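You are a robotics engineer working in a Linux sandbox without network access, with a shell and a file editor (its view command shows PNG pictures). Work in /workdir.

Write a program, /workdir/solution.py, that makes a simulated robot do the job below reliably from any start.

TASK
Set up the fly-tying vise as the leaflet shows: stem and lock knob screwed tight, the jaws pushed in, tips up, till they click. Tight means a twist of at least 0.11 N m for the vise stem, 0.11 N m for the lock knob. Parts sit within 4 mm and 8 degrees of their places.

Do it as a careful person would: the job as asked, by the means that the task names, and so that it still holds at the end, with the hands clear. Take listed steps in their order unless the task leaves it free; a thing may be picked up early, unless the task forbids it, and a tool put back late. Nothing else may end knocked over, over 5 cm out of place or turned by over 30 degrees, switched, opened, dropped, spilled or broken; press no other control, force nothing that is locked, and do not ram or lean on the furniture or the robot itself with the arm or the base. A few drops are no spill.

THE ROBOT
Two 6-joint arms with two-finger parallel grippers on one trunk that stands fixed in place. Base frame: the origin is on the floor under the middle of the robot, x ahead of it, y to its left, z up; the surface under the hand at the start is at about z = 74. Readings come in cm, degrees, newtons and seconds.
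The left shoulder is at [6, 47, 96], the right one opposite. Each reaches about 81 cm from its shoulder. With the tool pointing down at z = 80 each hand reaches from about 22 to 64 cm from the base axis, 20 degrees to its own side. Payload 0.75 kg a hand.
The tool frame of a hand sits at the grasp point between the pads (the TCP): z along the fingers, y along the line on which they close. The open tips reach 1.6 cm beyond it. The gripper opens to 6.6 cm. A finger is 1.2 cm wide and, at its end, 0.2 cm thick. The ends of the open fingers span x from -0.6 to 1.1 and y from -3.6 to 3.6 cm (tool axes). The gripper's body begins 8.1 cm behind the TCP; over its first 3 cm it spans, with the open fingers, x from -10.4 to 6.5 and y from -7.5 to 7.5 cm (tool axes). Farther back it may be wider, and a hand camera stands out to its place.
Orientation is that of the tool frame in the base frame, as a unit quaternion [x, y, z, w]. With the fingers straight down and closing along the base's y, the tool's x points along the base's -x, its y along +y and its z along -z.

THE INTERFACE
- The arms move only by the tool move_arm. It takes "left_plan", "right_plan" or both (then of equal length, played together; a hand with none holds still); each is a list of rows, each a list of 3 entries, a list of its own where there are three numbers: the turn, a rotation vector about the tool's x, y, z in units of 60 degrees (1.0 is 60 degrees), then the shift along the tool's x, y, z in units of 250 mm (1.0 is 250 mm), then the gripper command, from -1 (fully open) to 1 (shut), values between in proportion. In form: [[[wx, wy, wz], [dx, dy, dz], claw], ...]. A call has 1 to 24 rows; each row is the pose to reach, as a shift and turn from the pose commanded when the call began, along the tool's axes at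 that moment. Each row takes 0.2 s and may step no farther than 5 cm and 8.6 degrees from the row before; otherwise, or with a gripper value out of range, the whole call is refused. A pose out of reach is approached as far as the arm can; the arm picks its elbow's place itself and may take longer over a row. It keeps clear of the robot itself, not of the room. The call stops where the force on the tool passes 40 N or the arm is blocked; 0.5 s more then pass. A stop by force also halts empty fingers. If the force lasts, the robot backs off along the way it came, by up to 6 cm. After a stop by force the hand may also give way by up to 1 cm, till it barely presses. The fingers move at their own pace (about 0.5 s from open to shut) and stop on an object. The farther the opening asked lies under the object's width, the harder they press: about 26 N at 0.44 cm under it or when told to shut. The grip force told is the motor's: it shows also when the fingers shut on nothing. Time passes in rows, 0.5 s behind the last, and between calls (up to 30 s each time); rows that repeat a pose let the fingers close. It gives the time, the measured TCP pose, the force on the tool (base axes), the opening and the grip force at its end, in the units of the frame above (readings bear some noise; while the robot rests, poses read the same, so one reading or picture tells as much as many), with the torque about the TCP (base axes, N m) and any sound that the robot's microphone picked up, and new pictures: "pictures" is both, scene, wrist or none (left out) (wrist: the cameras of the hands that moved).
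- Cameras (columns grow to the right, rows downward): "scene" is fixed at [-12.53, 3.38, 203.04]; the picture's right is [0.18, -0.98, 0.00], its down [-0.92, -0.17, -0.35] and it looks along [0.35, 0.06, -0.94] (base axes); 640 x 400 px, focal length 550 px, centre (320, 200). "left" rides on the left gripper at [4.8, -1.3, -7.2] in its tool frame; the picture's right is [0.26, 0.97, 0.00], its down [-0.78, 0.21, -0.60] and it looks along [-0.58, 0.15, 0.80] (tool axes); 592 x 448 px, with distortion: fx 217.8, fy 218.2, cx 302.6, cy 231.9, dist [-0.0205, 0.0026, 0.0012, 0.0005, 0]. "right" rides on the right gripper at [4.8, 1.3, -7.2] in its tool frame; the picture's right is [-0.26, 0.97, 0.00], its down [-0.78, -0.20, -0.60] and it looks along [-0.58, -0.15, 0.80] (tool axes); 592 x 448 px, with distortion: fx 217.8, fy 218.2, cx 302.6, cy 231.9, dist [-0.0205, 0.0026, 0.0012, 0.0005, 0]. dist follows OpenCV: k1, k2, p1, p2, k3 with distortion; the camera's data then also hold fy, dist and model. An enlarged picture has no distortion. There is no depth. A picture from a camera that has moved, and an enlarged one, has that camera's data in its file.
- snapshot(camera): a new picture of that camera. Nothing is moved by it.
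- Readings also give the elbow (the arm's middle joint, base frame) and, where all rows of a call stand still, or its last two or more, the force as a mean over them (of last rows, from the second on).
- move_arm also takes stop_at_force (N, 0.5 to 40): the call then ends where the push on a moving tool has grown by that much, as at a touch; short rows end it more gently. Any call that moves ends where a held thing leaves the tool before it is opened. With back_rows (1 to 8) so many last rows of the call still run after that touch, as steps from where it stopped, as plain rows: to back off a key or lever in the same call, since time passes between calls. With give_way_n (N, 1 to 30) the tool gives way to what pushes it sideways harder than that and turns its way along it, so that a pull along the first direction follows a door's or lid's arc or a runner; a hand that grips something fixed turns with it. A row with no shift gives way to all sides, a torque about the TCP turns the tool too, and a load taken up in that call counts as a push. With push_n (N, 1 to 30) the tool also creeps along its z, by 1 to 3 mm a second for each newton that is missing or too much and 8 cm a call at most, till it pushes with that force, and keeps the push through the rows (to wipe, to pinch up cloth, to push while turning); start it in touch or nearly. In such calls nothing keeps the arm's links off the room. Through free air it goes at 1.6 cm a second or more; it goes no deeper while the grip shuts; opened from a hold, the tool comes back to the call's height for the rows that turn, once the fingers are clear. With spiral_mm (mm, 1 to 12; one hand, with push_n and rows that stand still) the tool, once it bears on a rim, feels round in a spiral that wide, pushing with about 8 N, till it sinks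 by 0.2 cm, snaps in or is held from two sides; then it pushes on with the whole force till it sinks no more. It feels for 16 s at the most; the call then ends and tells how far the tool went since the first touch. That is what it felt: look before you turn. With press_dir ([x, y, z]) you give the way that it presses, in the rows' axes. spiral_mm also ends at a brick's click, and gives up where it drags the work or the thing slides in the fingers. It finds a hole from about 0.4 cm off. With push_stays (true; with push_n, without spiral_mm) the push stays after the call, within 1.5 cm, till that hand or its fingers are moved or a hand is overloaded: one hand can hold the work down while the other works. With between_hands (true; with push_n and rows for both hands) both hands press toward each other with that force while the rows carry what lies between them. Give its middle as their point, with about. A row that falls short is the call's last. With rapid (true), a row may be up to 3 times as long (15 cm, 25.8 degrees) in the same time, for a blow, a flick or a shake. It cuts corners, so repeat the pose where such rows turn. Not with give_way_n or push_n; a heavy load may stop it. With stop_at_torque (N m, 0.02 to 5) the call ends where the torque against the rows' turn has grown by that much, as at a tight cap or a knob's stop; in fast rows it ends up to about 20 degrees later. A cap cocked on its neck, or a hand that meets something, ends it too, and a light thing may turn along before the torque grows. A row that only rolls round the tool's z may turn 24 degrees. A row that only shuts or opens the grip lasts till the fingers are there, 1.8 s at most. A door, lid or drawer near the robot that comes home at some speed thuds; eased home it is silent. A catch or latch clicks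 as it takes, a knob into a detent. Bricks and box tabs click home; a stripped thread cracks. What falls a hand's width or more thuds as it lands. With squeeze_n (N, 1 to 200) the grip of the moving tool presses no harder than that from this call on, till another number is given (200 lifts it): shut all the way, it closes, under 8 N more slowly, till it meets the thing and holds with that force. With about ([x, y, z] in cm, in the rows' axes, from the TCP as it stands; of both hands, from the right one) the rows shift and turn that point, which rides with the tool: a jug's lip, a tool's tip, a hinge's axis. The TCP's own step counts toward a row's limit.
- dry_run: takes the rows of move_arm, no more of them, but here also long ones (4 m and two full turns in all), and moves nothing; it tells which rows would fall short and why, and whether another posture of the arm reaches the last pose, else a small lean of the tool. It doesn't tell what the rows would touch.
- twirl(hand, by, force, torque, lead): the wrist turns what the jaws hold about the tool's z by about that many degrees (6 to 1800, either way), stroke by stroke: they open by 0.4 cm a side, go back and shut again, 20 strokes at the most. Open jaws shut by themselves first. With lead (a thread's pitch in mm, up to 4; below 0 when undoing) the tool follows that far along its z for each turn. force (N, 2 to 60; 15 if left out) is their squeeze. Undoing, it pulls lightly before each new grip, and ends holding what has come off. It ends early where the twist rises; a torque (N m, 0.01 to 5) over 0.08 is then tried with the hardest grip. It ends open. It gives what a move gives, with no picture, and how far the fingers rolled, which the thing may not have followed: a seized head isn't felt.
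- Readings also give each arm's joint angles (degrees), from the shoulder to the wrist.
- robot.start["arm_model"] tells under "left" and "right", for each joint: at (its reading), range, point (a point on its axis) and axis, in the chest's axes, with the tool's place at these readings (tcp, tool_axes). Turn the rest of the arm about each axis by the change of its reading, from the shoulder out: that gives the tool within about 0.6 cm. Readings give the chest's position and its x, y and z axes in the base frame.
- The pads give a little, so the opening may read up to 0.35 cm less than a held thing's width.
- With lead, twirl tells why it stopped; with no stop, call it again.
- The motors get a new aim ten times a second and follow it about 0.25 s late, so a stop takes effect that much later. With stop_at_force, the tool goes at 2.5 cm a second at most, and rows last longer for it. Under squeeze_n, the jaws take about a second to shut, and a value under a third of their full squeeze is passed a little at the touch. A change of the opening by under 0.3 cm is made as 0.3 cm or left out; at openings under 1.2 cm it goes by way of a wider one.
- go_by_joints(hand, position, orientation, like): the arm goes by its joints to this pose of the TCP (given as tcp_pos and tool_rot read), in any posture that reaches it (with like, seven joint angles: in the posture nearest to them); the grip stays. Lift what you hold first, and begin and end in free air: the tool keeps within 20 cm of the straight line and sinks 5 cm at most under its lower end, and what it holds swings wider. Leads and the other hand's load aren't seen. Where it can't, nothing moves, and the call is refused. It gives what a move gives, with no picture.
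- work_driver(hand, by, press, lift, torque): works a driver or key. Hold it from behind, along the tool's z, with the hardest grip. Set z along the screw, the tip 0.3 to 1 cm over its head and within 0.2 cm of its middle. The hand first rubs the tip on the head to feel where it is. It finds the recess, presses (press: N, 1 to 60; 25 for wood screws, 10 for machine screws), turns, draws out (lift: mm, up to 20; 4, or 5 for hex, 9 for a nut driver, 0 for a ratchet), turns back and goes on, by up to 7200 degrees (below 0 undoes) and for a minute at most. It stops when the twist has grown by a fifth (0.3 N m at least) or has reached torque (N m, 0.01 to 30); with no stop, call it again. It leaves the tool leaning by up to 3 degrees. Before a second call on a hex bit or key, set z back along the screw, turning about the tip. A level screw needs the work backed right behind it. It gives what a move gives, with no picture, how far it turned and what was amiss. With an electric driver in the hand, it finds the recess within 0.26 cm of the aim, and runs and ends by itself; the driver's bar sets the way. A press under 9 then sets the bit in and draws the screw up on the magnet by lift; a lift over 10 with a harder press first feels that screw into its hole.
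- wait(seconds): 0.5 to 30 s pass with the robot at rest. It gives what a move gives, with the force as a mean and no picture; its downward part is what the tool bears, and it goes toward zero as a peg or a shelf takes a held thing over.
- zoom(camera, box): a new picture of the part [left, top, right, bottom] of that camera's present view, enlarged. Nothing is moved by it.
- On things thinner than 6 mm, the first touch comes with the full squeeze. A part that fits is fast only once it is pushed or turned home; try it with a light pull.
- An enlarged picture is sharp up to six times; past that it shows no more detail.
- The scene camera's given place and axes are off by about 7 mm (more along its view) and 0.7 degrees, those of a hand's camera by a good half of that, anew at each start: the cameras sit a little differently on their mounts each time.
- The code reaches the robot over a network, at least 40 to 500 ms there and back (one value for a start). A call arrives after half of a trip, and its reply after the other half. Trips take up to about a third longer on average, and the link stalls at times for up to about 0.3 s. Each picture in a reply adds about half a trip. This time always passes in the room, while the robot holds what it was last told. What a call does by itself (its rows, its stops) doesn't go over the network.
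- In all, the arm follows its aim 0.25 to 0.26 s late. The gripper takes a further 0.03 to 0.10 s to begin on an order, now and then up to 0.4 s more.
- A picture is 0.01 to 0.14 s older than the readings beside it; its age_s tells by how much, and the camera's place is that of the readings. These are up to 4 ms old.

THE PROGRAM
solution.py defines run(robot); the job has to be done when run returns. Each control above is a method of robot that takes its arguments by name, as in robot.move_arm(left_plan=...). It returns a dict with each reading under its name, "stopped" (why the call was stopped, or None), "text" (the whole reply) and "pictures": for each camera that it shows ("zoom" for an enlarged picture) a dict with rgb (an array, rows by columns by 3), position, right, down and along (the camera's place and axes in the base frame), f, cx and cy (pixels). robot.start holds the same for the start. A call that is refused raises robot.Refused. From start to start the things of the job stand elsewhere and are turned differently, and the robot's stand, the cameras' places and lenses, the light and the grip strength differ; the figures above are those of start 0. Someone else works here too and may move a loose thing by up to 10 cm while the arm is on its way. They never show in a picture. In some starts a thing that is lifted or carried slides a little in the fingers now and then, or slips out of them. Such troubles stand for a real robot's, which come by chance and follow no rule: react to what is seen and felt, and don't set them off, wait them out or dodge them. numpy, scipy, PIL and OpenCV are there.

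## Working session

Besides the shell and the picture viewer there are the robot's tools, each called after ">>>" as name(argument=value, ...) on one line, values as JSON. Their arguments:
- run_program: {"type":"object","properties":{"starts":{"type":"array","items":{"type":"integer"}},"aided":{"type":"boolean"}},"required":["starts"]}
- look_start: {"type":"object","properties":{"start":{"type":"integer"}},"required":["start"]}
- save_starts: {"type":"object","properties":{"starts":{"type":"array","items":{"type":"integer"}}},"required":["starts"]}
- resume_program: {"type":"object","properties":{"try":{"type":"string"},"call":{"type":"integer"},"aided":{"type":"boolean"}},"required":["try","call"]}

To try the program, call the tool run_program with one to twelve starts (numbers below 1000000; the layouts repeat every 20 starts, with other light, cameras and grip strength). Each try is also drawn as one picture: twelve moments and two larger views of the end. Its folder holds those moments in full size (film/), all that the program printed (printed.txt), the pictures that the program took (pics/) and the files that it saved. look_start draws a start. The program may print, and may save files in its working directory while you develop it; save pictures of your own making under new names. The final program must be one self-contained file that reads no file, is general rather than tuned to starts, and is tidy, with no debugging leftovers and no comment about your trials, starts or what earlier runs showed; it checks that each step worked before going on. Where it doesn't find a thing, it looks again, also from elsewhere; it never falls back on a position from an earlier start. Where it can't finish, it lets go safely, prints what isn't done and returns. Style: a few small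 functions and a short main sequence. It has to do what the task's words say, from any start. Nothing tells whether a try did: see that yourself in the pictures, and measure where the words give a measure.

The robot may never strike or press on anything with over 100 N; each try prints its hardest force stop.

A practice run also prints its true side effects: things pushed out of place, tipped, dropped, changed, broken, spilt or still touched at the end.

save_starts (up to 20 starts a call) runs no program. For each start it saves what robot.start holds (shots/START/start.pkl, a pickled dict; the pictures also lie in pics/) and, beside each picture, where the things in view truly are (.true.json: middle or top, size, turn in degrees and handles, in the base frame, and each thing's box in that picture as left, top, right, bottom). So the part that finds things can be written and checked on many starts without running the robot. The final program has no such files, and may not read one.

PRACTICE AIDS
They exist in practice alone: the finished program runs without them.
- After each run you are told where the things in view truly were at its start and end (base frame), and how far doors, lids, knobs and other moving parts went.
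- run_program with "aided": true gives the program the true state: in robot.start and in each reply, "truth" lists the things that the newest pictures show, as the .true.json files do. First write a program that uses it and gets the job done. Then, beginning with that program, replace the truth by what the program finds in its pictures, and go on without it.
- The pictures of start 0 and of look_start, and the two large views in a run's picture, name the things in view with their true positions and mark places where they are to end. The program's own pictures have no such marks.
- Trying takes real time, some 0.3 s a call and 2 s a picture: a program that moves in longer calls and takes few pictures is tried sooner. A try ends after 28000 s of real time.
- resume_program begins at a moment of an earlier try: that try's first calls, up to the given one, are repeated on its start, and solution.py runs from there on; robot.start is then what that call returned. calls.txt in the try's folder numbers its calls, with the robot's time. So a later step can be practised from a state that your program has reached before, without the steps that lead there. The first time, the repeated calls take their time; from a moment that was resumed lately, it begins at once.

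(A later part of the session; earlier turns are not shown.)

```bash
cd /workdir; wc -l src/*
```

```text
  271 src/arm.py
   59 src/base0.py
   91 src/est.py
  128 src/find.py
  160 src/geo.py
   19 src/head.py
  607 src/job.py
   76 src/kin.py
   22 src/kin0.py
   87 src/pic.py
  137 src/plan.py
   67 src/shapes.py
  203 src/world.py
 1927 total
```

```bash
cd /workdir; cat src/job.py
```

```text
# ---------------------------------------------------------------- looking about

OUTLOOKS = {"left": [(38, 15), (53, 15), (55, 38), (39, 42)], "right": [(38, -18), (52, -15), (51, 4), (37, 0)]}


def nearer(arms, spot):
    return min(arms, key=lambda arm: norm(spot - shoulder(arm.side)))


def survey(arms, wanted, outlooks=None):
    """Photographs the table from above, from new places each time, until the wanted things are found."""
    world = arms[0].world
    rounds = [{side: np.add(spots, by) for side, spots in OUTLOOKS.items()} for by in ((0, 0), (-5, 6), (5, -6))]
    for spots in [outlooks] * bool(outlooks) + rounds:
        pictures = []
        for arm in arms:
            for spot in spots.get(arm.side, ()):
                arm.other.travel(PARKED)
                if arm.face(np.r_[spot, TABLE_HEIGHT], 36):
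                    pictures.append(arm.wide_picture())
                    world.keep(pictures[-1], f"view {len(pictures)}")
        if world.knows("pedestal"):
            arms[0].travel(PARKED)
            watch(arms[1], apply(world.pose("pedestal"), 12 * Z), 32)
            pictures.append(arms[1].wide_picture())
        take_stock(world, pictures, wanted[-1] if world.knows("pedestal") else None)
        if all(map(world.knows, wanted)):
            return
    raise Trouble("not found: " + ", ".join(name for name in wanted if not world.knows(name)))


def watch(arm, spot, distance=24, tilts=(70, 60, 80, 50, 40)):
    """Has the free hand look at a spot from the side, across the other camera's line of sight."""
    world = arm.world
    sight = unit(spot - world.pose(arm.other.side + " camera")[:3, 3])
    ring, azimuths = spot + circle(1.6, 0, sides=6), heading(spot - shoulder(arm.side)) + np.arange(-60, 61, 15)
    others = world.obstacles([arm.side, "stem", "table"]).values()

    def dislike(eye):
        blockers = [(frame(-eye[:3]) @ pose, solids) for pose, solids in others]
        return 1.5 * (unit(spot - eye[:3]) @ sight) ** 2 + hidden(ring - eye[:3], blockers).mean()

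    return arm.face(spot, distance, tilts, azimuths, dislike)


def read_square(arm, yaws):
    """Looks closely at the stem's square to learn which of some turns it is near, and how near."""
    world = arm.world
    top = apply(world.pose("stem"), 15.8 * Z)
    arm.other.park()
    watch(arm, top, 19, (50, 40, 60, 30, 15))
    if not arm.look("stem", at=top, margin=3):
        raise Trouble("the stem is not where it was")
    trials = []
    for yaw in yaws:
        trial = world.fork()
        trial.value["stem"] = world.value["stem"] @ turn(Z, yaw)
        trial.loosen("stem", doubt(0.02, 0, 0.02, 6), own_axes=True)
        trials.append((trial.fit(arm.latest, "stem") or 1, trial))
    log('square', [(round(float(m), 2), round(wrap(heading(t.pose('stem')[:3, 0]), 90))) for m, t in trials], truth('stem'))  #dev
    world.__dict__ = min(trials, key=lambda trial: trial[0])[1].__dict__


def place_of(world, name, short=0.0):
    """Where a part is to be set, or that far short of it, turned about its axis no more than it has to be."""
    goal, pose = seat(world, name) @ frame(-PLACES[name][1] * short), world.pose(name)
    yaw = heading((inv(goal) @ aligning(pose[:3, 2], goal[:3, 2]) @ pose)[:3, 0])
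    return goal @ turn(Z, yaw - wrap(yaw, PERIODS.get(name, 360)))


def miss(world, name):
    """How far a part is off its place, along and about the axes of that place, in cm and degrees."""
    return offset(np.eye(4), inv(place_of(world, name)) @ world.pose(name)) * np.repeat([1, 180 / np.pi], 3)


def sunk(world, name):
    """How deep a part is in its seat, or minus one if it is beside it."""
    (_, way, run), off = PLACES[name], miss(world, name)[:3]
    return off @ way + run if norm(np.cross(off, way)) < 0.3 + 0.03 * run else -1


# ---------------------------------------------------------------- taking and laying down

def approach(arm, name, grasp):
    """Brings the open hand round a part, looking on the way."""
    world = arm.world
    arm.other.park()
    arm.open_for(handle_at(name, grasp).width)
    arm.travel(world.pose(name) @ grasp @ shift(z=-7))
    for back in 3, 0:
        if not arm.look(name) and not (world.parent[name] == "pedestal" and arm.look("pedestal")):
            raise Trouble("the " + name + " is not where it was")
        buried = world.pose("table")[2, 3] - apply(world.pose(name), CORNERS[name])[:, 2].min()
        world.value[name] = shift(z=max(buried - 0.1, 0)) @ world.value[name]
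        arm.slide(world.pose(name) @ grasp @ shift(z=-back))
    arm.settle(world.pose(name) @ grasp, 0.25)


def grip(arm, name, grasp):
    """Brings the hand round a part and shuts it."""
    approach(arm, name, grasp)
    arm.set_gap(0)
    arm.rest()
    log('grip', name, arm.gap, (inv(arm.pose) @ arm.world.pose(name))[:3, 3])  #dev
    if not arm.holds():
        raise Trouble("the grip on the " + name + " missed")


def centre_in_hand(arm, name, handle):
    """Takes it that a part which has just been gripped lies squarely between the fingers."""
    pose = inv(arm.pose) @ arm.world.pose(name)
    held = pose @ handle.pose
    across = held[:3, :3] @ (held[1, :3] * (Y if handle.flat else X + Y))
    pose = frame(held[:3, 3] * (X + Z)) @ aligning(across, Y) @ frame(-held[:3, 3]) @ pose
    spread = np.r_[0.15, 0.07, 0.15, np.radians([1.2, 3, 1.2])]
    arm.world.put(name, arm.pose @ pose, spread, arm.side, (arm.pose @ held)[:3, 3])


def take(arms, name, goals):
    """Grips a part with the hand that can best bring it to one of the goals. Gives that arm, or None."""
    world = arms[0].world
    ends = [world.pose(name) @ flip for flip in [np.eye(4), shift(z=6.5) @ UPSIDE_DOWN][:1 + (name == "sleeve")]]
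    plans = [(*choose(arm, name, pose, *goals), arm, pose) for arm in arms for pose in ends]
    cost, grasp, _, arm, pose = min(plans, key=lambda plan: plan[0])
    if grasp is None:
        return None
    log('plan', name, arm.side, '%.2f' % cost, grasp[:3, 3], 'tilt %.0f' % (angle(-grasp[:3, 2], Z) * np.sign(-grasp[2, 0])))  #dev
    if pose is not ends[0]:
        world.put(name, pose, doubt(0.4, 3), world.parent[name])
    grip(arm, name, grasp)
    centre_in_hand(arm, name, handle_at(name, grasp))
    return arm


def fetch(arms, name):
    """Takes up a part for the vise; if no hand can bring it there at once, it is first laid down more handily."""
    world = arms[0].world
    if name == "stem":
        read_square(nearer(arms, world.pose(name)[:3, 3]), range(0, 90, 15))
    arm = direct = take(arms, name, goals_for(world, name))
    if not direct:
        places = spare_places(arms, name)
        arm = take(arms, name, places)
    if not arm:
        raise Trouble("there is no way to take the " + name)
    arm.slide(shift(z=3) @ arm.pose)
    arm.look(name)
    if not direct:
        lay_aside(arm, name, places)


def hand_for(arm, name, goal):
    """The tool pose that brings a held part to a goal."""
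    return goal @ inv(arm.world.value[name])


def let_go(arm, name, parent, spread):
    world = arm.world
    world.attach(name, parent)
    arm.open_for(arm.width)
    arm.rest()
    world.loosen(name, spread)
    arm.slide(arm.pose @ shift(z=-6))


def lay_aside(arm, name, places):
    """Lays a held part down in one of some spare places."""
    goal = choose(arm, name, None, *places)[2]
    if goal is None:
        raise Trouble("there is no place to lay the " + name + " down")
    log('aside', name, err(np.eye(4), goal))  #dev
    arm.other.travel(PARKED)
    arm.travel(hand_for(arm, name, shift(z=3) @ goal))
    arm.look(name)
    arm.slide(hand_for(arm, name, shift(z=-0.3) @ goal), 4)
    let_go(arm, name, "table", doubt(0.2, 4, 0.2, 4))
    if not arm.look(name):
        raise Trouble("the " + name + " has rolled away")


def draw_near(arm):
    """Slides the pedestal towards the arm if the hand could not stand upright over the top of the stem."""
    world, start = arm.world, arm.world.pose("pedestal")
    out = (start[:3, 3] - shoulder(arm.side)) * [1, 1, 0]
    if norm(out) < FARTHEST:
        return
    pull = unit(out) * (FARTHEST - 0.7) - out
    grasp = choose(arm, "pedestal", start, *between(start, frame(pull) @ start))[1]
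    if grasp is None:
        raise Trouble("the pedestal is out of reach")
    grip(arm, "pedestal", grasp)
    begin = aim = arm.pose
    for _ in range(3):
        left = (pull - offset(begin, arm.pose)[:3]) * [1, 1, 0]
        if norm(left) > 0.4:
            arm.slide(frame(left) @ aim, 4, aim)
            aim = frame(left) @ aim
    arm.slide(arm.pose, 4, aim)
    moved = offset(begin, arm.pose)[:3] * [1, 1, 0]
    arm.open_for(arm.width)
    arm.rest()
    world.put("pedestal", frame(moved) @ world.pose("pedestal"), doubt(0.3, 0, 0, 8))
    arm.slide(arm.pose @ shift(z=-7))
    if not arm.look("pedestal"):
        raise Trouble("the pedestal is not where it was drawn")
    log('pulled', pull, moved, true_rel())  #dev


# ---------------------------------------------------------------- setting parts on the vise

def inspect(arm, name):
    """Both cameras look closely at where a held part meets the vise. Tells whether either saw the part."""
    world = arm.world
    for looker in arm, arm.other:
        world.loosen(looker.side, doubt(0.08, 0.1))
    world.loosen(name, doubt(0.04, 0.3))
    world.loosen("pedestal", doubt(0.08, 0, 0, 0.5))
    return any([looker.look(name, MATES[name], at=world.pose(name)[:3, 3], margin=4) for looker in (arm, arm.other)])


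def mate(arm, name):
    """Pecks with a held part at the mouth of its seat until it has gone in."""
    world, trim, (_, way, run) = arm.world, np.zeros(3), PLACES[name]
    enough, level = min(0.6 * run, 0.45), way[2] == 0

    def goal(depth, lift=0.0):
        aside = frame(place_of(world, name)[:3, :3] @ trim + lift * Z)
        return hand_for(arm, name, aside @ place_of(world, name, run - depth))

    def push(depths, lifts, shakes, newtons):
        forces = np.outer(np.minimum(newtons, 4 if level else 7), place_of(world, name)[:3, :3] @ way)
        arm.creep(list(map(goal, depths, lifts)), shakes, forces)
        inspect(arm, name)
        log('peck', name, miss(world, name), 'sunk %.2f' % sunk(world, name), 'trim', trim, LAST[arm.side + '_contact_force'], true_rel(name))  #dev
        return sunk(world, name)

    for pecks in range(8):
        arm.slide(goal(-0.9), 5)
        if not inspect(arm, name):
            raise Trouble("the " + name + " is not in the hand")
        log('backed', name, miss(world, name), arm.force)  #dev
        if pecks and name in THREADS and sunk(world, name) > -0.1:
            # It no longer lifts off, so the thread has caught.
            return arm.ease()
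        arm.settle(goal(-0.9), 0.6)
        depth = push(np.minimum(np.arange(14) * 0.15 - 1, 0.25), np.zeros(14),
                     np.r_[np.linspace(2.6, 0.7, 6), 0, [1.2] * 6, 0], np.clip(np.arange(14) * 1.5 - 12, 0, 4))
        if -0.5 < depth < enough:
            lifts = level * np.array([1, 2, 3, 2, 1, 0, -1, -2, -1, 0, 0]) * 0.12 * -np.sign(miss(world, name)[2])
            depth = push([0.3] * 11, lifts, [2] * 10 + [0], np.linspace(4, 7, 11))
        if depth > enough:
            return
        trim -= 0.35 * np.clip(miss(world, name)[:3], -0.6, 0.6) * (way == 0)
    raise Trouble("the " + name + " does not go in")


def wiggle(arm, name, goal):
    """Frees a part that has caught on a shoulder of the stem, by turning it to and fro under a light push."""
    arm.creep([arm.pose] * 2, np.zeros(2))
    inspect(arm, name)
    here = shift(z=(arm.world.pose(name) - goal)[2, 3]) @ goal
    yaws = np.r_[0, 0, 3, 6, 2, -2, -6, -3, 2, 5, 0, -4, 0, 0]
    arm.creep([hand_for(arm, name, here @ turn(Z, yaw)) for yaw in yaws], np.r_[np.full(13, 2.2), 0],
              np.outer(np.minimum(np.arange(14), 6), -Z))
    log('wiggle', name, miss(arm.world, name), arm.force, true_rel(name))  #dev


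def guide(arm, name, goal):
    """Takes a held part down the stem to a goal, slowly past the shoulders, with a slight shake."""
    world, catches = arm.world, 0
    while catches < 4:
        start, stride = world.pose(name), 0.9 if sunk(world, name) < 3.6 else 7
        drop = (start - goal)[2, 3]
        end = shift(z=max(drop - stride, 0)) @ goal
        shares = np.r_[np.linspace(0, 1, min(int(distance(start, end) / 0.4) + 3, 22)), 1, 1]
        arm.creep([hand_for(arm, name, nudge(start, s * offset(start, end))) for s in shares],
                  np.r_[np.full(len(shares) - 1, 1.2), 0])
        log('guide', name, miss(world, name), arm.force)  #dev
        if drop < stride:
            return
        if (start - world.pose(name))[2, 3] < 0.3 * stride:
            catches += 1
            wiggle(arm, name, goal)
    raise Trouble("the " + name + " catches on the stem")


def amiss(world, name, slack=1.0):
    off = miss(world, name)
    return off[2] > 0.3 * slack or abs(off[5]) > SWIVELS.get(name, 6) * slack


def lay(arm, name, short=0.0):
    """Takes a part down the stem to its place, or that far short of it, sets it right by sight and lets go."""
    world = arm.world
    guide(arm, name, place_of(world, name, short or -0.3))
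    watch(arm.other, place_of(world, name, short + 1)[:3, 3])
    for _ in range(0 if short else 4):
        off = miss(world, name)
        world.put(name, place_of(world, name, off[2]) @ turn(Z, off[5]), doubt(0.03, 1, 0.15, 2), "pedestal")
        world.loosen("pedestal", doubt(0.1, 0, 0, 1))
        for looker in arm.other, arm:
            looker.look(name, "pedestal")
        world.attach(name, arm.side)
        log('lay', name, miss(world, name), LAST[arm.side + '_contact_force'], true_rel(name))  #dev
        if not amiss(world, name, 0.5):
            break
        guide(arm, name, place_of(world, name, -0.5))
    let_go(arm, name, "pedestal", doubt(0.1, 2, 1 if short else 0.2, 2))
    if not any([looker.look(name, "pedestal") for looker in (arm.other, arm)]):
        raise Trouble("the " + name + " has not stayed where it was laid")
    log('laid', name, miss(world, name), true_rel(name))  #dev


def steady(arm):
    """Grips the vise by the sleeve on its stem."""
    pose = arm.world.pose("sleeve")
    grasp = choose(arm, "sleeve", pose, *between(pose, pose))[1]
    if grasp is None:
        raise Trouble("the vise cannot be steadied")
    log('steady', arm.side, grasp[:3, 3], 'tilt %.0f' % (angle(-grasp[:3, 2], Z) * np.sign(-grasp[2, 0])))  #dev
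    grip(arm, "sleeve", grasp)


def click(arm):
    """Pushes the held jaws home, harder and harder, while the other hand holds against that."""
    world, holder, (_, way, run) = arm.world, arm.other, PLACES["jaws"]
    inward = place_of(world, "jaws")[:3, :3] @ way
    for _ in range(5):
        left = run - sunk(world, "jaws")
        if 0.35 < left < run:
            arm.creep([hand_for(arm, "jaws", place_of(world, "jaws", max(left - 0.5, 0)))] * 8, [1.5] * 7 + [0], 3 * inward)
            inspect(arm, "jaws")
            log('slide', miss(world, 'jaws'), arm.force, true_rel('jaws'))  #dev
    steady(holder)
    checkpoint([arm, holder][::-HANDED[arm.side]], 'steadied')  #dev
    poses = {holder: holder.pose, arm: arm.pose}

    def press(newtons, jolt=1.1):
        push = arm.bearable(newtons * inward, 6.3 + 0.075 * newtons)
        against = holder.bearable(-push * (1.1 if norm(push) > newtons - 1 else jolt), 6.5) - min(2 * newtons, 11) * Z
        heard = holder.creep([poses[holder]] * 3, np.zeros(3), against)["text"]
        heard += arm.creep([poses[arm]] * 5, [1.5] * 4 + [0], push)["text"]
        log('press', newtons, push, arm.force, '|', against, holder.force, '|', err(poses[arm], arm.pose), err(poses[holder], holder.pose), true_rel('jaws'))  #dev
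        return "snap" in heard

    for newtons, jolt in zip([4, 8, 11, *range(13, 28)], itertools.cycle([0.7, 1.3])):
        if press(newtons, jolt):
            world.fastened.add("jaws")
            break
    for newtons in [*range(newtons - 4, 0, -4), 0]:
        press(newtons)
    let_go(holder, "sleeve", "pedestal", doubt(0.02, 0.5, 0.1, 4))
    let_go(arm, "jaws", "pedestal", doubt(0.2, 2))
    world.loosen("pedestal", doubt(0.3, 0, 0, 3))
    if "jaws" not in world.fastened:
        raise Trouble("the jaws do not click")


def set_in(arm, name):
    """Carries a held part to the vise and sets it on."""
    world, (_, way, run) = arm.world, PLACES[name]
    goal = choose(arm, name, None, *goals_for(world, name))[2]
    if goal is None:
        raise Trouble("the " + name + " lies badly in the hand")
    short = round(-way @ (inv(seat(world, name)) @ goal)[:3, 3], 1)
    arm.travel(hand_for(arm, name, goal @ frame(way * (short - run - 2.5))))
    if name == "stem":
        read_square(arm.other, [-7, 0, 7])
    watch(arm.other, place_of(world, name, run + 0.4)[:3, 3])
    for looker in arm.other, arm:
        looker.look(*dict.fromkeys([name, MATES[name], "pedestal"]))
    mate(arm, name)
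    checkpoint([arm, arm.other][::-HANDED[arm.side]], name + '_in')  #dev
    if name in THREADS:
        world.turned[name] = 0
        arm.rest()
        arm.slide(arm.pose)
        let_go(arm, name, "pedestal", doubt(0.05, 1, 0.1, 4))
    elif name == "jaws":
        click(arm)
    else:
        lay(arm, name, short)


# ---------------------------------------------------------------- screwing

# For each threaded part: the heights of the hand and of the tight part over the table, its width, lead and travel,
# and the number of small steps by which it is turned on once it resists.
THREADS = {"stem": (19.0, 1.8, 0.8, 0.125, 0.5, 4), "knob": (20.85, 18.55, 2.38, 0.1, 0.6, 12)}
FARTHEST = 55.2


def straddle(arm, name):
    """Brings the open hand down over a threaded part that sits in its place. Gives the pose to turn it in."""
    world, (height, _, width, *_), guide_part = arm.world, THREADS[name], "head" if name == "knob" else name

    def spot(below=0):
        return apply(world.pose(guide_part), (height - below - world.value[guide_part][2, 3]) * Z)

    def grasp():
        options = spun(frame(spot()) @ pointing(heading(world.pose(guide_part)[:3, 0]), 0), range(0, 360, 90))
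        return options[np.abs(arm.joints_for(options)[:, 5]).argmin()]

    arm.travel(PARKED)
    watch(arm.other, spot(1))
    if not arm.other.look(*dict.fromkeys([name, guide_part]), at=spot(1), margin=3):
        raise Trouble("the " + name + " has not stayed in its seat")
    arm.other.park()
    arm.open_for(width)
    arm.travel(grasp() @ shift(z=-3.5))
    for back in 2, 0:
        arm.look(guide_part, "pedestal", at=spot(2), margin=5)
        arm.settle(grasp() @ shift(z=-back))
    log('straddle', err(grasp(), arm.pose), miss(world, name), true_rel(name))  #dev
    return grasp()


def square_yaw(arm):
    """How far the square that the hand is tightening has yet to turn to face along the pedestal."""
    return wrap(heading((inv(arm.world.pose("pedestal")) @ arm.pose)[:3, 1]) + 3, 90)


def tighten(arm, name, grasp):
    """Turns a part home stroke by stroke, in short steps where it may come tight."""
    world, (_, _, width, lead, travel, steps), sign = arm.world, THREADS[name], HANDED[arm.side]
    twist = strained = 0
    arm.relax()
    idle = np.median([arm.roll(degrees) for degrees in (-30, 10, 10, 10)][1:])
    arm.set_gap(0)
    if name == "stem" and not world.turned[name] and arm.roll(-6) > -0.11:
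        # The thread has yet to catch, so the square can still be set to end up facing along the pedestal.
        arm.roll(-((13 - square_yaw(arm)) % 90))
    for _ in range(150):
        if sign * arm.aim[5] > 150:
            arm.open_for(width)
            arm.roll(-270)
            arm.settle(grasp @ turn(Z, heading((inv(grasp) @ arm.pose)[:3, 0])) @ shift(-0.1), 0.3)
            arm.relax()
            arm.set_gap(0)
        step = min(165 - sign * arm.aim[5], max(360 * travel / lead - 70 - world.turned[name], 14 if twist < 0.07 else 4))
        if not -0.35 < arm.gap - width < 0.25:
            raise Trouble("the grip on the " + name + " has slipped")
        twist = arm.roll(step) - idle
        if norm((arm.pose - grasp)[:2, 3]) > 0.9:
            raise Trouble("the hand has been forced off the " + name)
        world.turned[name], strained = world.turned[name] + step, (strained + 1) * (twist > 0.1)
        log('turn %.0f twist %.2f idle %.2f lag %.1f gap %.2f z %.2f' % (world.turned[name], twist, idle, (arm.aim - arm.joints)[5], arm.gap, arm.pose[2, 3]), (arm.pose - grasp)[:3, 3])  #dev
        if strained >= steps or twist >= (0.23 if name == "stem" and square_yaw(arm) > 4 else 0.18):
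            arm.open_for(width)
            return arm.rest()
    raise Trouble("the " + name + " does not come tight")


def screw(arm, name):
    """Screws a part tight. If it came tight early, it has to be seen to be down."""
    world, (height, home, _, lead, travel, *_) = arm.world, THREADS[name]
    tighten(arm, name, straddle(arm, name))
    early = world.turned[name] < 330 * travel / lead
    pose = world.pose("pedestal") @ shift(z=home) @ turn(Z, square_yaw(arm))
    log('hand yaw %.1f' % square_yaw(arm))  #dev
    world.put(name, pose, doubt(0.02, 0.1, 0.3 if early else 0.03, 4), "pedestal")
    world.loosen("pedestal", doubt(0.3, 0, 0, 3))
    arm.slide(shift(z=3) @ arm.pose)
    arm.look("pedestal", "stem")
    arm.travel(PARKED)
    top = apply(world.pose("pedestal"), (height - 1) * Z)
    watch(arm.other, top)
    arm.other.look("pedestal", "stem")
    seen = arm.other.look(name, at=top, margin=3)
    log('tight', name, early, seen, rel(world, name), true_rel(name, 'head', 'dish', 'cradle'))  #dev
    if not early or seen and world.value[name][2, 3] < home + 0.3:
        world.fastened.add(name)


# ---------------------------------------------------------------- the job

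def free_hands(arms, name):
    """Lets go safely of whatever is held, and backs both hands away."""
    world = arms[0].world
    for arm in arms:
        arm.ease()
    for arm in sorted(arms, key=lambda arm: world.parent.get(name) == arm.side):
        if world.parent.get(name) == arm.side and arm.holds():
            if sunk(world, name) > 0.3:
                let_go(arm, name, "pedestal", STRAYS["pedestal"])
            else:
                arm.slide(frame(world.pose("pedestal")[:3, :3] @ PLACES[name][1] * -2) @ arm.pose)
                lay_aside(arm, name, spare_places(arms, name))
        elif arm.clearance(arm.joints[None]) < 2.5:
            arm.set_gap(max(arm.gap + 0.8, arm.width + SPREAD))
            arm.slide(arm.pose @ shift(z=-5))


def examine(arms, *names):
    """Looks from above and aslant, if need be from several places, how parts sit on the vise. Tells whether all do."""
    world = arms[0].world
    for (above, aslant), spot in (arms, [3, -3, 12]), (arms[::-1], [2, 0, 12]), (arms, [-2, 3, 12]):
        middle = apply(world.pose("pedestal"), spot)
        aslant.park()
        above.face(middle, 31)
        watch(aslant, middle, 31, (42, 50, 34, 60))
        world.loosen("pedestal", doubt(0.2, 0, 0, 2))
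        seen = [arm.look("pedestal", "stem", at=middle, margin=13) for arm in arms]
        if any(seen) and all([discover(world, [arm.latest for arm in arms], name, [trials_on_vise]) for name in names]):
            return True
    return False


def recover(arms, name):
    """After some trouble, frees the hands and finds out anew where the part and the things round it are."""
    world, outlooks = arms[0].world, None
    free_hands(arms, name)
    if world.knows(name) and world.knows(HOSTS[name]) and world.parent[name] != "table" and norm(miss(world, name)[:2]) < 4:
        world.attach(name, "pedestal")
        if name in world.fastened or examine(arms, name):
            return
    if world.knows(name):
        spot = world.pose(name)[:3, 3]
        outlooks = {nearer(arms, spot).side: [spot[:2] + [0, 5], spot[:2] - [0, 5]]}
    world.parent.pop(name, None)
    survey(arms, ["pedestal", name], outlooks)


def advance(arms, name):
    """Takes the next step for a part, by where it is now. Tells whether it is done."""
    world, where = arms[0].world, arms[0].world.parent[name]
    if where == "pedestal" and (name in world.fastened or name not in (*THREADS, "jaws") and not amiss(world, name)):
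        return True
    if where == "table":
        if name == "stem":
            draw_near(arms[0])
        fetch(arms, name)
    elif where in HANDED:
        set_in(arms[where == "right"], name)
    elif name in THREADS:
        screw(arms[0], name)
    else:
        arm = take(arms, name, between(world.pose(name), place_of(world, name)))
        if not arm:
            raise Trouble("the " + name + " cannot be reached to set it right")
        if name == "jaws":
            click(arm)
        else:
            lay(arm, name)
    return False


def install(arms, name):
    """Works on a part until it is done, and goes on after troubles."""
    world, troubles = arms[0].world, []
    world.placed.discard(name)
    for _ in range(30):
        try:
            if troubles[-1:] == [True] or not all(map(world.knows, ("pedestal", name))):
                recover(arms, name)
            troubles.append(False)
            checkpoint(arms, '%s_%d' % (name, len(troubles)))  #dev
            if advance(arms, name):
                if name == "head":
                    world.put(name, seat(world, name) @ turn(Z, miss(world, name)[5]), doubt(0.03, 0.3, 0.05, 2), "pedestal")
                return world.placed.add(name)
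        except Trouble as trouble:
            log('TROUBLE', trouble); print('TROUBLE', trouble)  #dev
            troubles.append(True)
            if sum(troubles) > 7:
                raise
    raise Trouble("the " + name + " keeps ending up amiss")


def review(arms):
    """Looks whether the parts that turn freely on the stem still point the right way, and sets them right."""
    for _ in range(5):
        try:
            seen = examine(arms, *SWIVELS)
        except Trouble as trouble:
            log('TROUBLE', trouble); print('TROUBLE', trouble)  #dev
            free_hands(arms, "cradle")
            continue
        log('review', seen, [miss(arms[0].world, name) for name in SWIVELS], true_rel(*SWIVELS))  #dev
        wrong = [name for name in SWIVELS if amiss(arms[0].world, name)]
        if seen and not wrong:
            return
        for name in wrong:
            install(arms, name)
    raise Trouble("the dish and the cradle are not seen to point the right way")


def run(robot):
    world = World()
    arms = [Arm(robot, world, side) for side in HANDED]
    arms[0].other, arms[1].other = arms[::-1]
    with contextlib.suppress(Trouble):
        survey(arms, list(RESTS))
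    to_do = list(PLACES)
    try:
        for name in PLACES:
            install(arms, name)
            to_do.remove(name)
        review(arms)
    except Trouble as trouble:
        print(f"Stopped: {trouble}. Not done: {', '.join(to_do) or 'setting the dish and the cradle straight'}.")
        with contextlib.suppress(Trouble):
            free_hands(arms, (to_do or ["cradle"])[0])
    for arm in arms:
        with contextlib.suppress(Trouble):
            arm.park()
    log('END', true_rel(*PLACES))  #dev
```

```bash
cd /workdir; cat src/head.py src/geo.py src/shapes.py src/kin.py
```

```text
"""Sets up the fly-tying vise with two soft arms, guided by models of the parts fitted to the hand cameras' pictures."""

import collections
import contextlib
import copy
import functools
import itertools

import cv2
import numpy as np
from numpy.linalg import inv, norm
from scipy.spatial import ConvexHull
from scipy.spatial.transform import Rotation


class Trouble(Exception):
    """A step did not work out."""


# ---------------------------------------------------------------- geometry (cm, degrees, 4x4 poses)

X, Y, Z = np.eye(3)


def unit(v):
    return np.asarray(v, float) / norm(v)


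def frame(position, axes=np.eye(3)):
    pose = np.eye(4)
    pose[:3, :3], pose[:3, 3] = axes, position
    return pose


def shift(x=0.0, y=0.0, z=0.0):
    return frame([x, y, z])


def turn(axis, degrees):
    return frame(np.zeros(3), Rotation.from_rotvec(unit(axis) * np.radians(degrees)).as_matrix())


def aligning(a, b):
    """The least turn that takes direction a to direction b."""
    return frame(np.zeros(3), Rotation.align_vectors([b], [a])[0].as_matrix())


def apply(pose, points):
    return np.asarray(points) @ pose[:3, :3].T + pose[:3, 3]


def nudge(pose, twist):
    """A pose shifted by twist[:3] and turned about its own origin by twist[3:] (radians)."""
    return frame(pose[:3, 3] + twist[:3], Rotation.from_rotvec(twist[3:]).as_matrix() @ pose[:3, :3])


def offset(start, goal):
    """The twist that nudges start onto goal."""
    return np.r_[goal[:3, 3] - start[:3, 3], Rotation.from_matrix(goal[:3, :3] @ start[:3, :3].T).as_rotvec()]


def distance(a, b):
    """How far apart two poses are, with ten degrees counted as a centimetre."""
    return norm(offset(a, b) * np.repeat([1, 5.7], 3))


def products(*choices):
    """All products of one pose from each list."""
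    return functools.reduce(lambda a, b: (a[:, None] @ np.array(b)).reshape(-1, 4, 4), choices, np.eye(4)[None])


def heading(v):
    return np.degrees(np.arctan2(v[1], v[0]))


def angle(a, b):
    return np.degrees(np.arccos(np.clip(unit(a) @ unit(b), -1, 1)))


def wrap(degrees, period=360.0):
    return (degrees + period / 2) % period - period / 2


def circle(radius, z, x=0.0, sides=28):
    a = np.arange(sides) * 2 * np.pi / sides
    radius *= 1 + 3.3 / sides ** 2
    return np.c_[x + radius * np.cos(a), radius * np.sin(a), np.full(sides, z)]


def square(half, z):
    return np.array([[half, half, z], [-half, half, z], [-half, -half, z], [half, -half, z]])


def drum(radius, low, high, chamfer=0.0, x=0.0):
    """The corners of an upright cylinder with chamfered rims."""
    rings = {(radius - chamfer, low), (radius, low + chamfer), (radius, high - chamfer), (radius - chamfer, high)}
    return np.vstack([circle(r, z, x) for r, z in sorted(rings)])


def rod(start, end, radius):
    axis = np.subtract(end, start)
    return apply(frame(start) @ aligning(Z, axis), np.vstack([circle(radius, z, sides=14) for z in (0, norm(axis))]))


def block(xs, ys, zs, bevel=0.0):
    """The corners of a box with bevelled edges."""
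    corners = np.array(list(itertools.product(xs, ys, zs)), float)
    inward = np.sign(corners.mean(0) - corners) * bevel
    return np.unique(np.vstack([corners + inward * (1 - axis) for axis in np.eye(3)]), axis=0)


def mirrored(corners):
    return np.vstack([corners, np.multiply(corners, [1, -1, 1])])


class Solid:
    """A convex piece. It hides things and blocks the hand; if it has a paint, its edges are sought in pictures."""

    def __init__(self, points, paint=None, creases=True):
        self.points, self.paint, self.hull = np.asarray(points, float), paint, ConvexHull(points)
        self.planes = np.unique(self.hull.equations.round(4), axis=0)
        self.centre = (self.points.min(0) + self.points.max(0)) / 2
        self.radius = norm(self.points - self.centre, axis=1).max()
        face, corner = np.divmod(np.arange(self.hull.neighbors.size), 3)
        other = self.hull.neighbors.ravel()
        normals = self.hull.equations[face, :3], self.hull.equations[other, :3]
        ends = [self.points[self.hull.simplices[face, (corner + k) % 3]] for k in (1, 2)]
        bend = (normals[0] * normals[1]).sum(1)
        real = (face < other) & (bend < 0.9999)
        self.edges = np.stack([*ends, *normals], axis=1)[real]
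        self.sharp = (bend[real] < 0.85) & creases

    def mark(self, line, normal):
        """Adds a closed line drawn on one face, such as the rim of a hole."""
        normals = np.tile(normal, (len(line), 1))
        self.edges = np.concatenate([self.edges, np.stack([line, np.roll(line, 1, 0), normals, normals], axis=1)])
        self.sharp = np.r_[self.sharp, np.ones(len(line), bool)]
        return self

    def cloud(self):
        """Points spread over the surface."""
        spacing = 1.3 if not self.paint else 0.6 if self.hull.volume > 1.1 else 0.25
        n = int(2 * self.radius / spacing) + 1
        weights = np.array([(i, j, n - i - j) for i in range(n + 1) for j in range(n + 1 - i)]) / n
        points = np.vstack([self.points, *(weights @ self.points[self.hull.simplices])])
        return points[np.unique(np.round(points / spacing) @ [1, 1e3, 1e6], return_index=True)[1]]

    def gap(self, points):
        return (points @ self.planes[:, :3].T + self.planes[:, 3]).max(-1)

    def hides(self, eye, points):
        """Which of the points lie behind this solid as seen from the eye."""
        rays, middle = points - eye, self.centre - eye
        along = np.clip(rays @ middle / (rays * rays).sum(1), 0, 1)
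        near = norm(rays * along[:, None] - middle, axis=1) < self.radius
        slope = rays[near] @ self.planes[:, :3].T + 1e-12
        meet = -(self.planes[:, :3] @ eye + self.planes[:, 3] + 0.015) / slope
        near[near] = np.where(slope < 0, meet, 0).max(1, initial=0) < np.where(slope > 0, meet, 1).min(1, initial=1)
        return near


def cloud(solids):
    return np.vstack([solid.cloud for solid in solids])


def clearance(points, obstacles, most=3.0):
    """The least distance from the points to the obstacles, a list of poses with their solids."""
    for pose, solids in obstacles:
        local = apply(inv(pose), points)
        low, high = local.min(0) - most, local.max(0) + most
        for solid in solids:
            first, last = solid.hull.min_bound, solid.hull.max_bound
            if (first < high).all() and (last > low).all():
                near = local[((local > first - most) & (local < last + most)).all(1)]
                most = min(most, solid.gap(near).min(initial=most))
    return most


# ---------------------------------------------------------------- the things and the hands

TABLE_HEIGHT, BOARD, PLATE = 74.0, 0.8, 1.65
UPRIGHT, UPSIDE_DOWN, LYING, ON_SIDE = np.eye(4), turn(X, 180), turn(Y, 90), [turn(X, 90), turn(X, -90)]


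def tube(radius, bore, height, paint):
    return Solid(drum(radius, 0, height, 0.05), paint, False).mark(circle(bore, height), Z).mark(circle(bore, 0), -Z)


def part_shapes():
    """Parts that go on the stem have its axis as their z and point along x. The first solid is the one looked for."""
    level = shift(z=1.1) @ LYING
    return {
        "table": [Solid(block((18, 110), (-70, 90), (-5, 0))), Solid(block((-20, 19), (-70, 70), (0, 10)))],
        "pedestal": [Solid(block((-3.5, 11.5), (-5.5, 5.5), (0.04, PLATE), 0.32), "green", False),
                     Solid(drum(1.4, 1.45, 2.8, 0.15), "steel").mark(circle(0.53, 2.8), Z)],
        "stem board": [Solid(block((-9, 9), (-8, 8), (0, 0.73)), "brown"),
                       Solid(drum(1.37, 0.73, 2) + [5, 4, 0], "brown")],
        "jaws board": [Solid(block((-10.5, 10.5), (-9.5, 9.5), (0, 0.73)), "brown")],
        "leaflet": [Solid(mirrored([(0, 21, 0.6), (0.4, 21, 0), (14.9, 21, 26.5), (15.3, 21, 26.3)]), "white", False)],
        "stem": [Solid(drum(0.6, 2.8, 14.6), "steel"), Solid(drum(1.08, 1, 2.8, 0.08), "steel", False).mark(circle(1, 2.8), Z),
                 Solid(np.vstack([circle(0.27, 0), drum(0.38, 0.25, 1)]), "steel", False), Solid(drum(0.28, 16.6, 17.6, 0.07), "steel", False),
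                 Solid(np.vstack([square(0.4, 14.6), square(0.4, 16.5), square(0.3, 16.6)]), "steel")],
        "dish": [Solid(drum(3.2, 0, 1.36, x=5.4), "white").mark(circle(2.9, 1.36, 5.4), Z),
                 tube(1.1, 0.63, 2, "white"), Solid(block((1, 2.2), (-0.6, 0.6), (0, 0.9)), "white")],
        "sleeve": [tube(0.9, 0.72, 6.5, "brass")],
        "cradle": [tube(1.09, 0.72, 2, "black"), Solid(rod((1.1, 0, 1.1), (12.6, 0, 1.1), 0.17), "steel", False),
                   *[Solid(rod((13, 0, 3.7), end, 0.18), "steel", False)
                     for end in ((13, 0, 1.5), (13, 1, 4.65), (13, -1, 4.65))]],
        "head": [Solid(block((1.17, 3.58), (-1.08, 1.08), (0.02, 2.18)), "blue").mark(apply(level, square(0.43, 3.58)), X),
                 Solid(block((-1.17, 1.17), (-1.17, 1.17), (0, 2.2)), "blue")
                 .mark(square(0.44, 2.2), Z).mark(square(0.44, 0), -Z),
                 Solid(apply(level, drum(0.8, -2.4, -1, 0.08)), "brass", False),
                 Solid(rod((-2.95, -0.2, 1.1), (-2.95, -3.4, 1.1), 0.22), "steel", False),
                 Solid(rod((-3.1, -3.4, 1.1), (-4.3, -3.4, 1.1), 0.42), "black", False)],
        "knob": [Solid(drum(1.18, 0.52, 1.5, 0.09), "brass", False).mark(circle(1.09, 1.5), Z).mark(circle(0.38, 1.5), Z),
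                 Solid(drum(0.79, 0, 0.56, 0.04), "brass").mark(circle(0.38, 0), -Z)],
        "jaws": [Solid(block((2, 5.82), (-0.76, 0.76), (-0.77, 0.77), 0.08), "black", False),
                 Solid(apply(LYING, np.vstack([square(0.29, 0), square(0.4, 0.14), square(0.4, 2)])), "steel"),
                 Solid(mirrored([(2.75, 0.3, 0.77), (5.3, 0.3, 0.77), (2.75, 0.3, 1.15), (5.3, 0.3, 1.3)]), "brass"),
                 Solid(mirrored([(5.82, 0.6, -0.6), (5.82, 0.6, 0.72), (7.3, 0.45, 0.3), (9.2, 0.13, 1.73),
                                 (9.2, 0.13, 2.02)]), "steel", False)]}


SHAPES = part_shapes()
CORNERS = {name: np.vstack([solid.points for solid in solids]) for name, solids in SHAPES.items()}
HAND_BODY = [Solid(block((-2.7, 3.3), (-7.6, 7.6), (-11.5, -8))), Solid(block((-3, 3), (-3.5, 3.5), (-24, -11.5))),
             Solid(mirrored([(-10.6, 2.4, -9.8), (-10, 2.4, -14.6), (-6, 2.4, -8.7), (-2.7, 2.4, -11), (-2.7, 2.4, -14)])),
             Solid(mirrored([(3.3, 2.3, -7.4), (3.3, 2.3, -9), (5.6, 2.3, -9.2), (6.7, 2.3, -7.9), (5.6, 2.3, -6.9)]))]
FOREARM_BODY = [Solid(drum(3.5, -2, 32))]


@functools.lru_cache(200)
def fingers(gap):
    tip = [(x, y, 1.6) for x in (-0.2, 0.8) for y in (0.03, 0.2)]
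    root = [(-2.25, 0.58, -4.5), (-2.25, 2.6, -4.5), (2.15, 0.58, -4.5), (2.15, 2.6, -4.5)]
    pieces = (np.array(tip + root), "black"), (block((-2.7, 3.1), (0.55, 3.3), (-8.2, -4), 0.5), None)
    return [Solid((points + [0, gap / 2, 0]) * [1, s, 1], paint, False) for points, paint in pieces for s in (1, -1)]


@functools.lru_cache(200)
def hand_cloud(gap):
    return cloud(fingers(gap) + HAND_BODY)


HAND_CORNERS = np.unique(np.vstack([solid.points for solid in fingers(3) + HAND_BODY]) * [1, 0, 1], axis=0)
# ---------------------------------------------------------------- the arms' kinematics

UPPER_ARM, FOREARM, HAND, ELBOW_SET = 30.594, 30.0, 20.0, 11.31
HANDED = {"left": -1, "right": 1}
LOWEST, HIGHEST = np.array([-80, -95, 22, -172, 12, -172]), np.array([110, 66, 168, 172, 120, 172])


def spin(axis, degrees):
    """Turn matrices about the y (1) or z (2) axis for any array of angles."""
    cos, sin = np.cos(np.radians(degrees)), np.sin(np.radians(degrees))
    a, b = (axis + 1) % 3, (axis + 2) % 3
    matrix = np.zeros(np.shape(cos) + (3, 3))
    matrix[..., axis, axis], matrix[..., a, a], matrix[..., b, b] = 1, cos, cos
    matrix[..., a, b], matrix[..., b, a] = -sin, sin
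    return matrix


def shoulder(side):
    return np.array([6.0, -47.0 * HANDED[side], 96.0])


def hand_pose(side, joints):
    """The tool poses for joint angles (..., 6)."""
    q, sign = np.moveaxis(joints, -1, 0), HANDED[side]
    waist = spin(2, sign * q[0])
    upper, fore = waist @ spin(1, q[1] + ELBOW_SET), waist @ spin(1, q[1] + q[2])
    pose = np.zeros(np.shape(q[0]) + (4, 4))
    pose[..., :3, :3], pose[..., 3, 3] = fore @ spin(2, sign * q[3]) @ spin(1, q[4]) @ spin(2, sign * q[5]), 1
    pose[..., :3, 3] = shoulder(side) + UPPER_ARM * upper[..., 2] + FOREARM * fore[..., 2] + HAND * pose[..., :3, 2]
    return pose


def joint_angles(side, poses):
    """The joint angles for tool poses (..., 4, 4), with the elbow up and the wrist always bent the same way."""
    sign, out = HANDED[side], np.moveaxis(poses[..., :3, 3] - HAND * poses[..., :3, 2] - shoulder(side), -1, 0)
    span, pitch = norm(out, axis=0), np.degrees(np.arctan2(np.hypot(out[0], out[1]), out[2]))
    at_shoulder, at_wrist = [np.degrees(np.arccos(np.clip((a * a + span ** 2 - b * b) / (2 * a * span), -1, 1)))
                             for a, b in ((UPPER_ARM, FOREARM), (FOREARM, UPPER_ARM))]
    rest = np.swapaxes(spin(2, heading(out)) @ spin(1, pitch + at_wrist), -1, -2) @ poses[..., :3, :3]
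    return np.stack([sign * heading(out), pitch - at_shoulder - ELBOW_SET, at_shoulder + at_wrist + ELBOW_SET,
                     sign * heading([rest[..., 0, 2], rest[..., 1, 2]]),
                     np.degrees(np.arccos(np.clip(rest[..., 2, 2], -1, 1))),
                     sign * heading([-rest[..., 2, 0], rest[..., 2, 1]])], axis=-1)


def forearm(side, joints):
    """Frames whose z runs along the forearm."""
    return hand_pose(side, joints * (np.arange(6) < 3)) @ shift(z=-HAND - FOREARM)


def neighbours(side, joints):
    """The tool pose, and the six poses with one joint turned by a tenth of a degree."""
    return hand_pose(side, joints[..., None, :] + np.vstack([np.zeros(6), np.eye(6) * 0.1]))


def leverage(side, joints):
    """How far the hand's weight sinks for a turn of each joint, in half metres a radian."""
    poses = neighbours(side, joints)
    heights = poses[..., 2, 3] - 11 * poses[..., 2, 2]
    return (heights[..., :1] - heights[..., 1:]) / np.radians(0.1) / 50


def sharpened(side, joints, pose):
    """Rounded joint readings, made finer by the tool pose read with them."""
    here, *others = neighbours(side, joints)
    weights = np.repeat([6, 30], 3)
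    slopes = np.array([offset(here, other) * weights for other in others]) / 0.1
    return joints + np.linalg.solve(slopes @ slopes.T + np.eye(6), slopes @ (offset(here, pose) * weights))


def strain(joints):
    """How awkward postures are: it grows near the joints' limits and a straight wrist, and is endless beyond them."""
    room = np.minimum(joints - LOWEST, HIGHEST - joints)
    return np.where((room > 0).all(-1), np.exp(-np.abs(room) / 12).sum(-1), np.inf)
```

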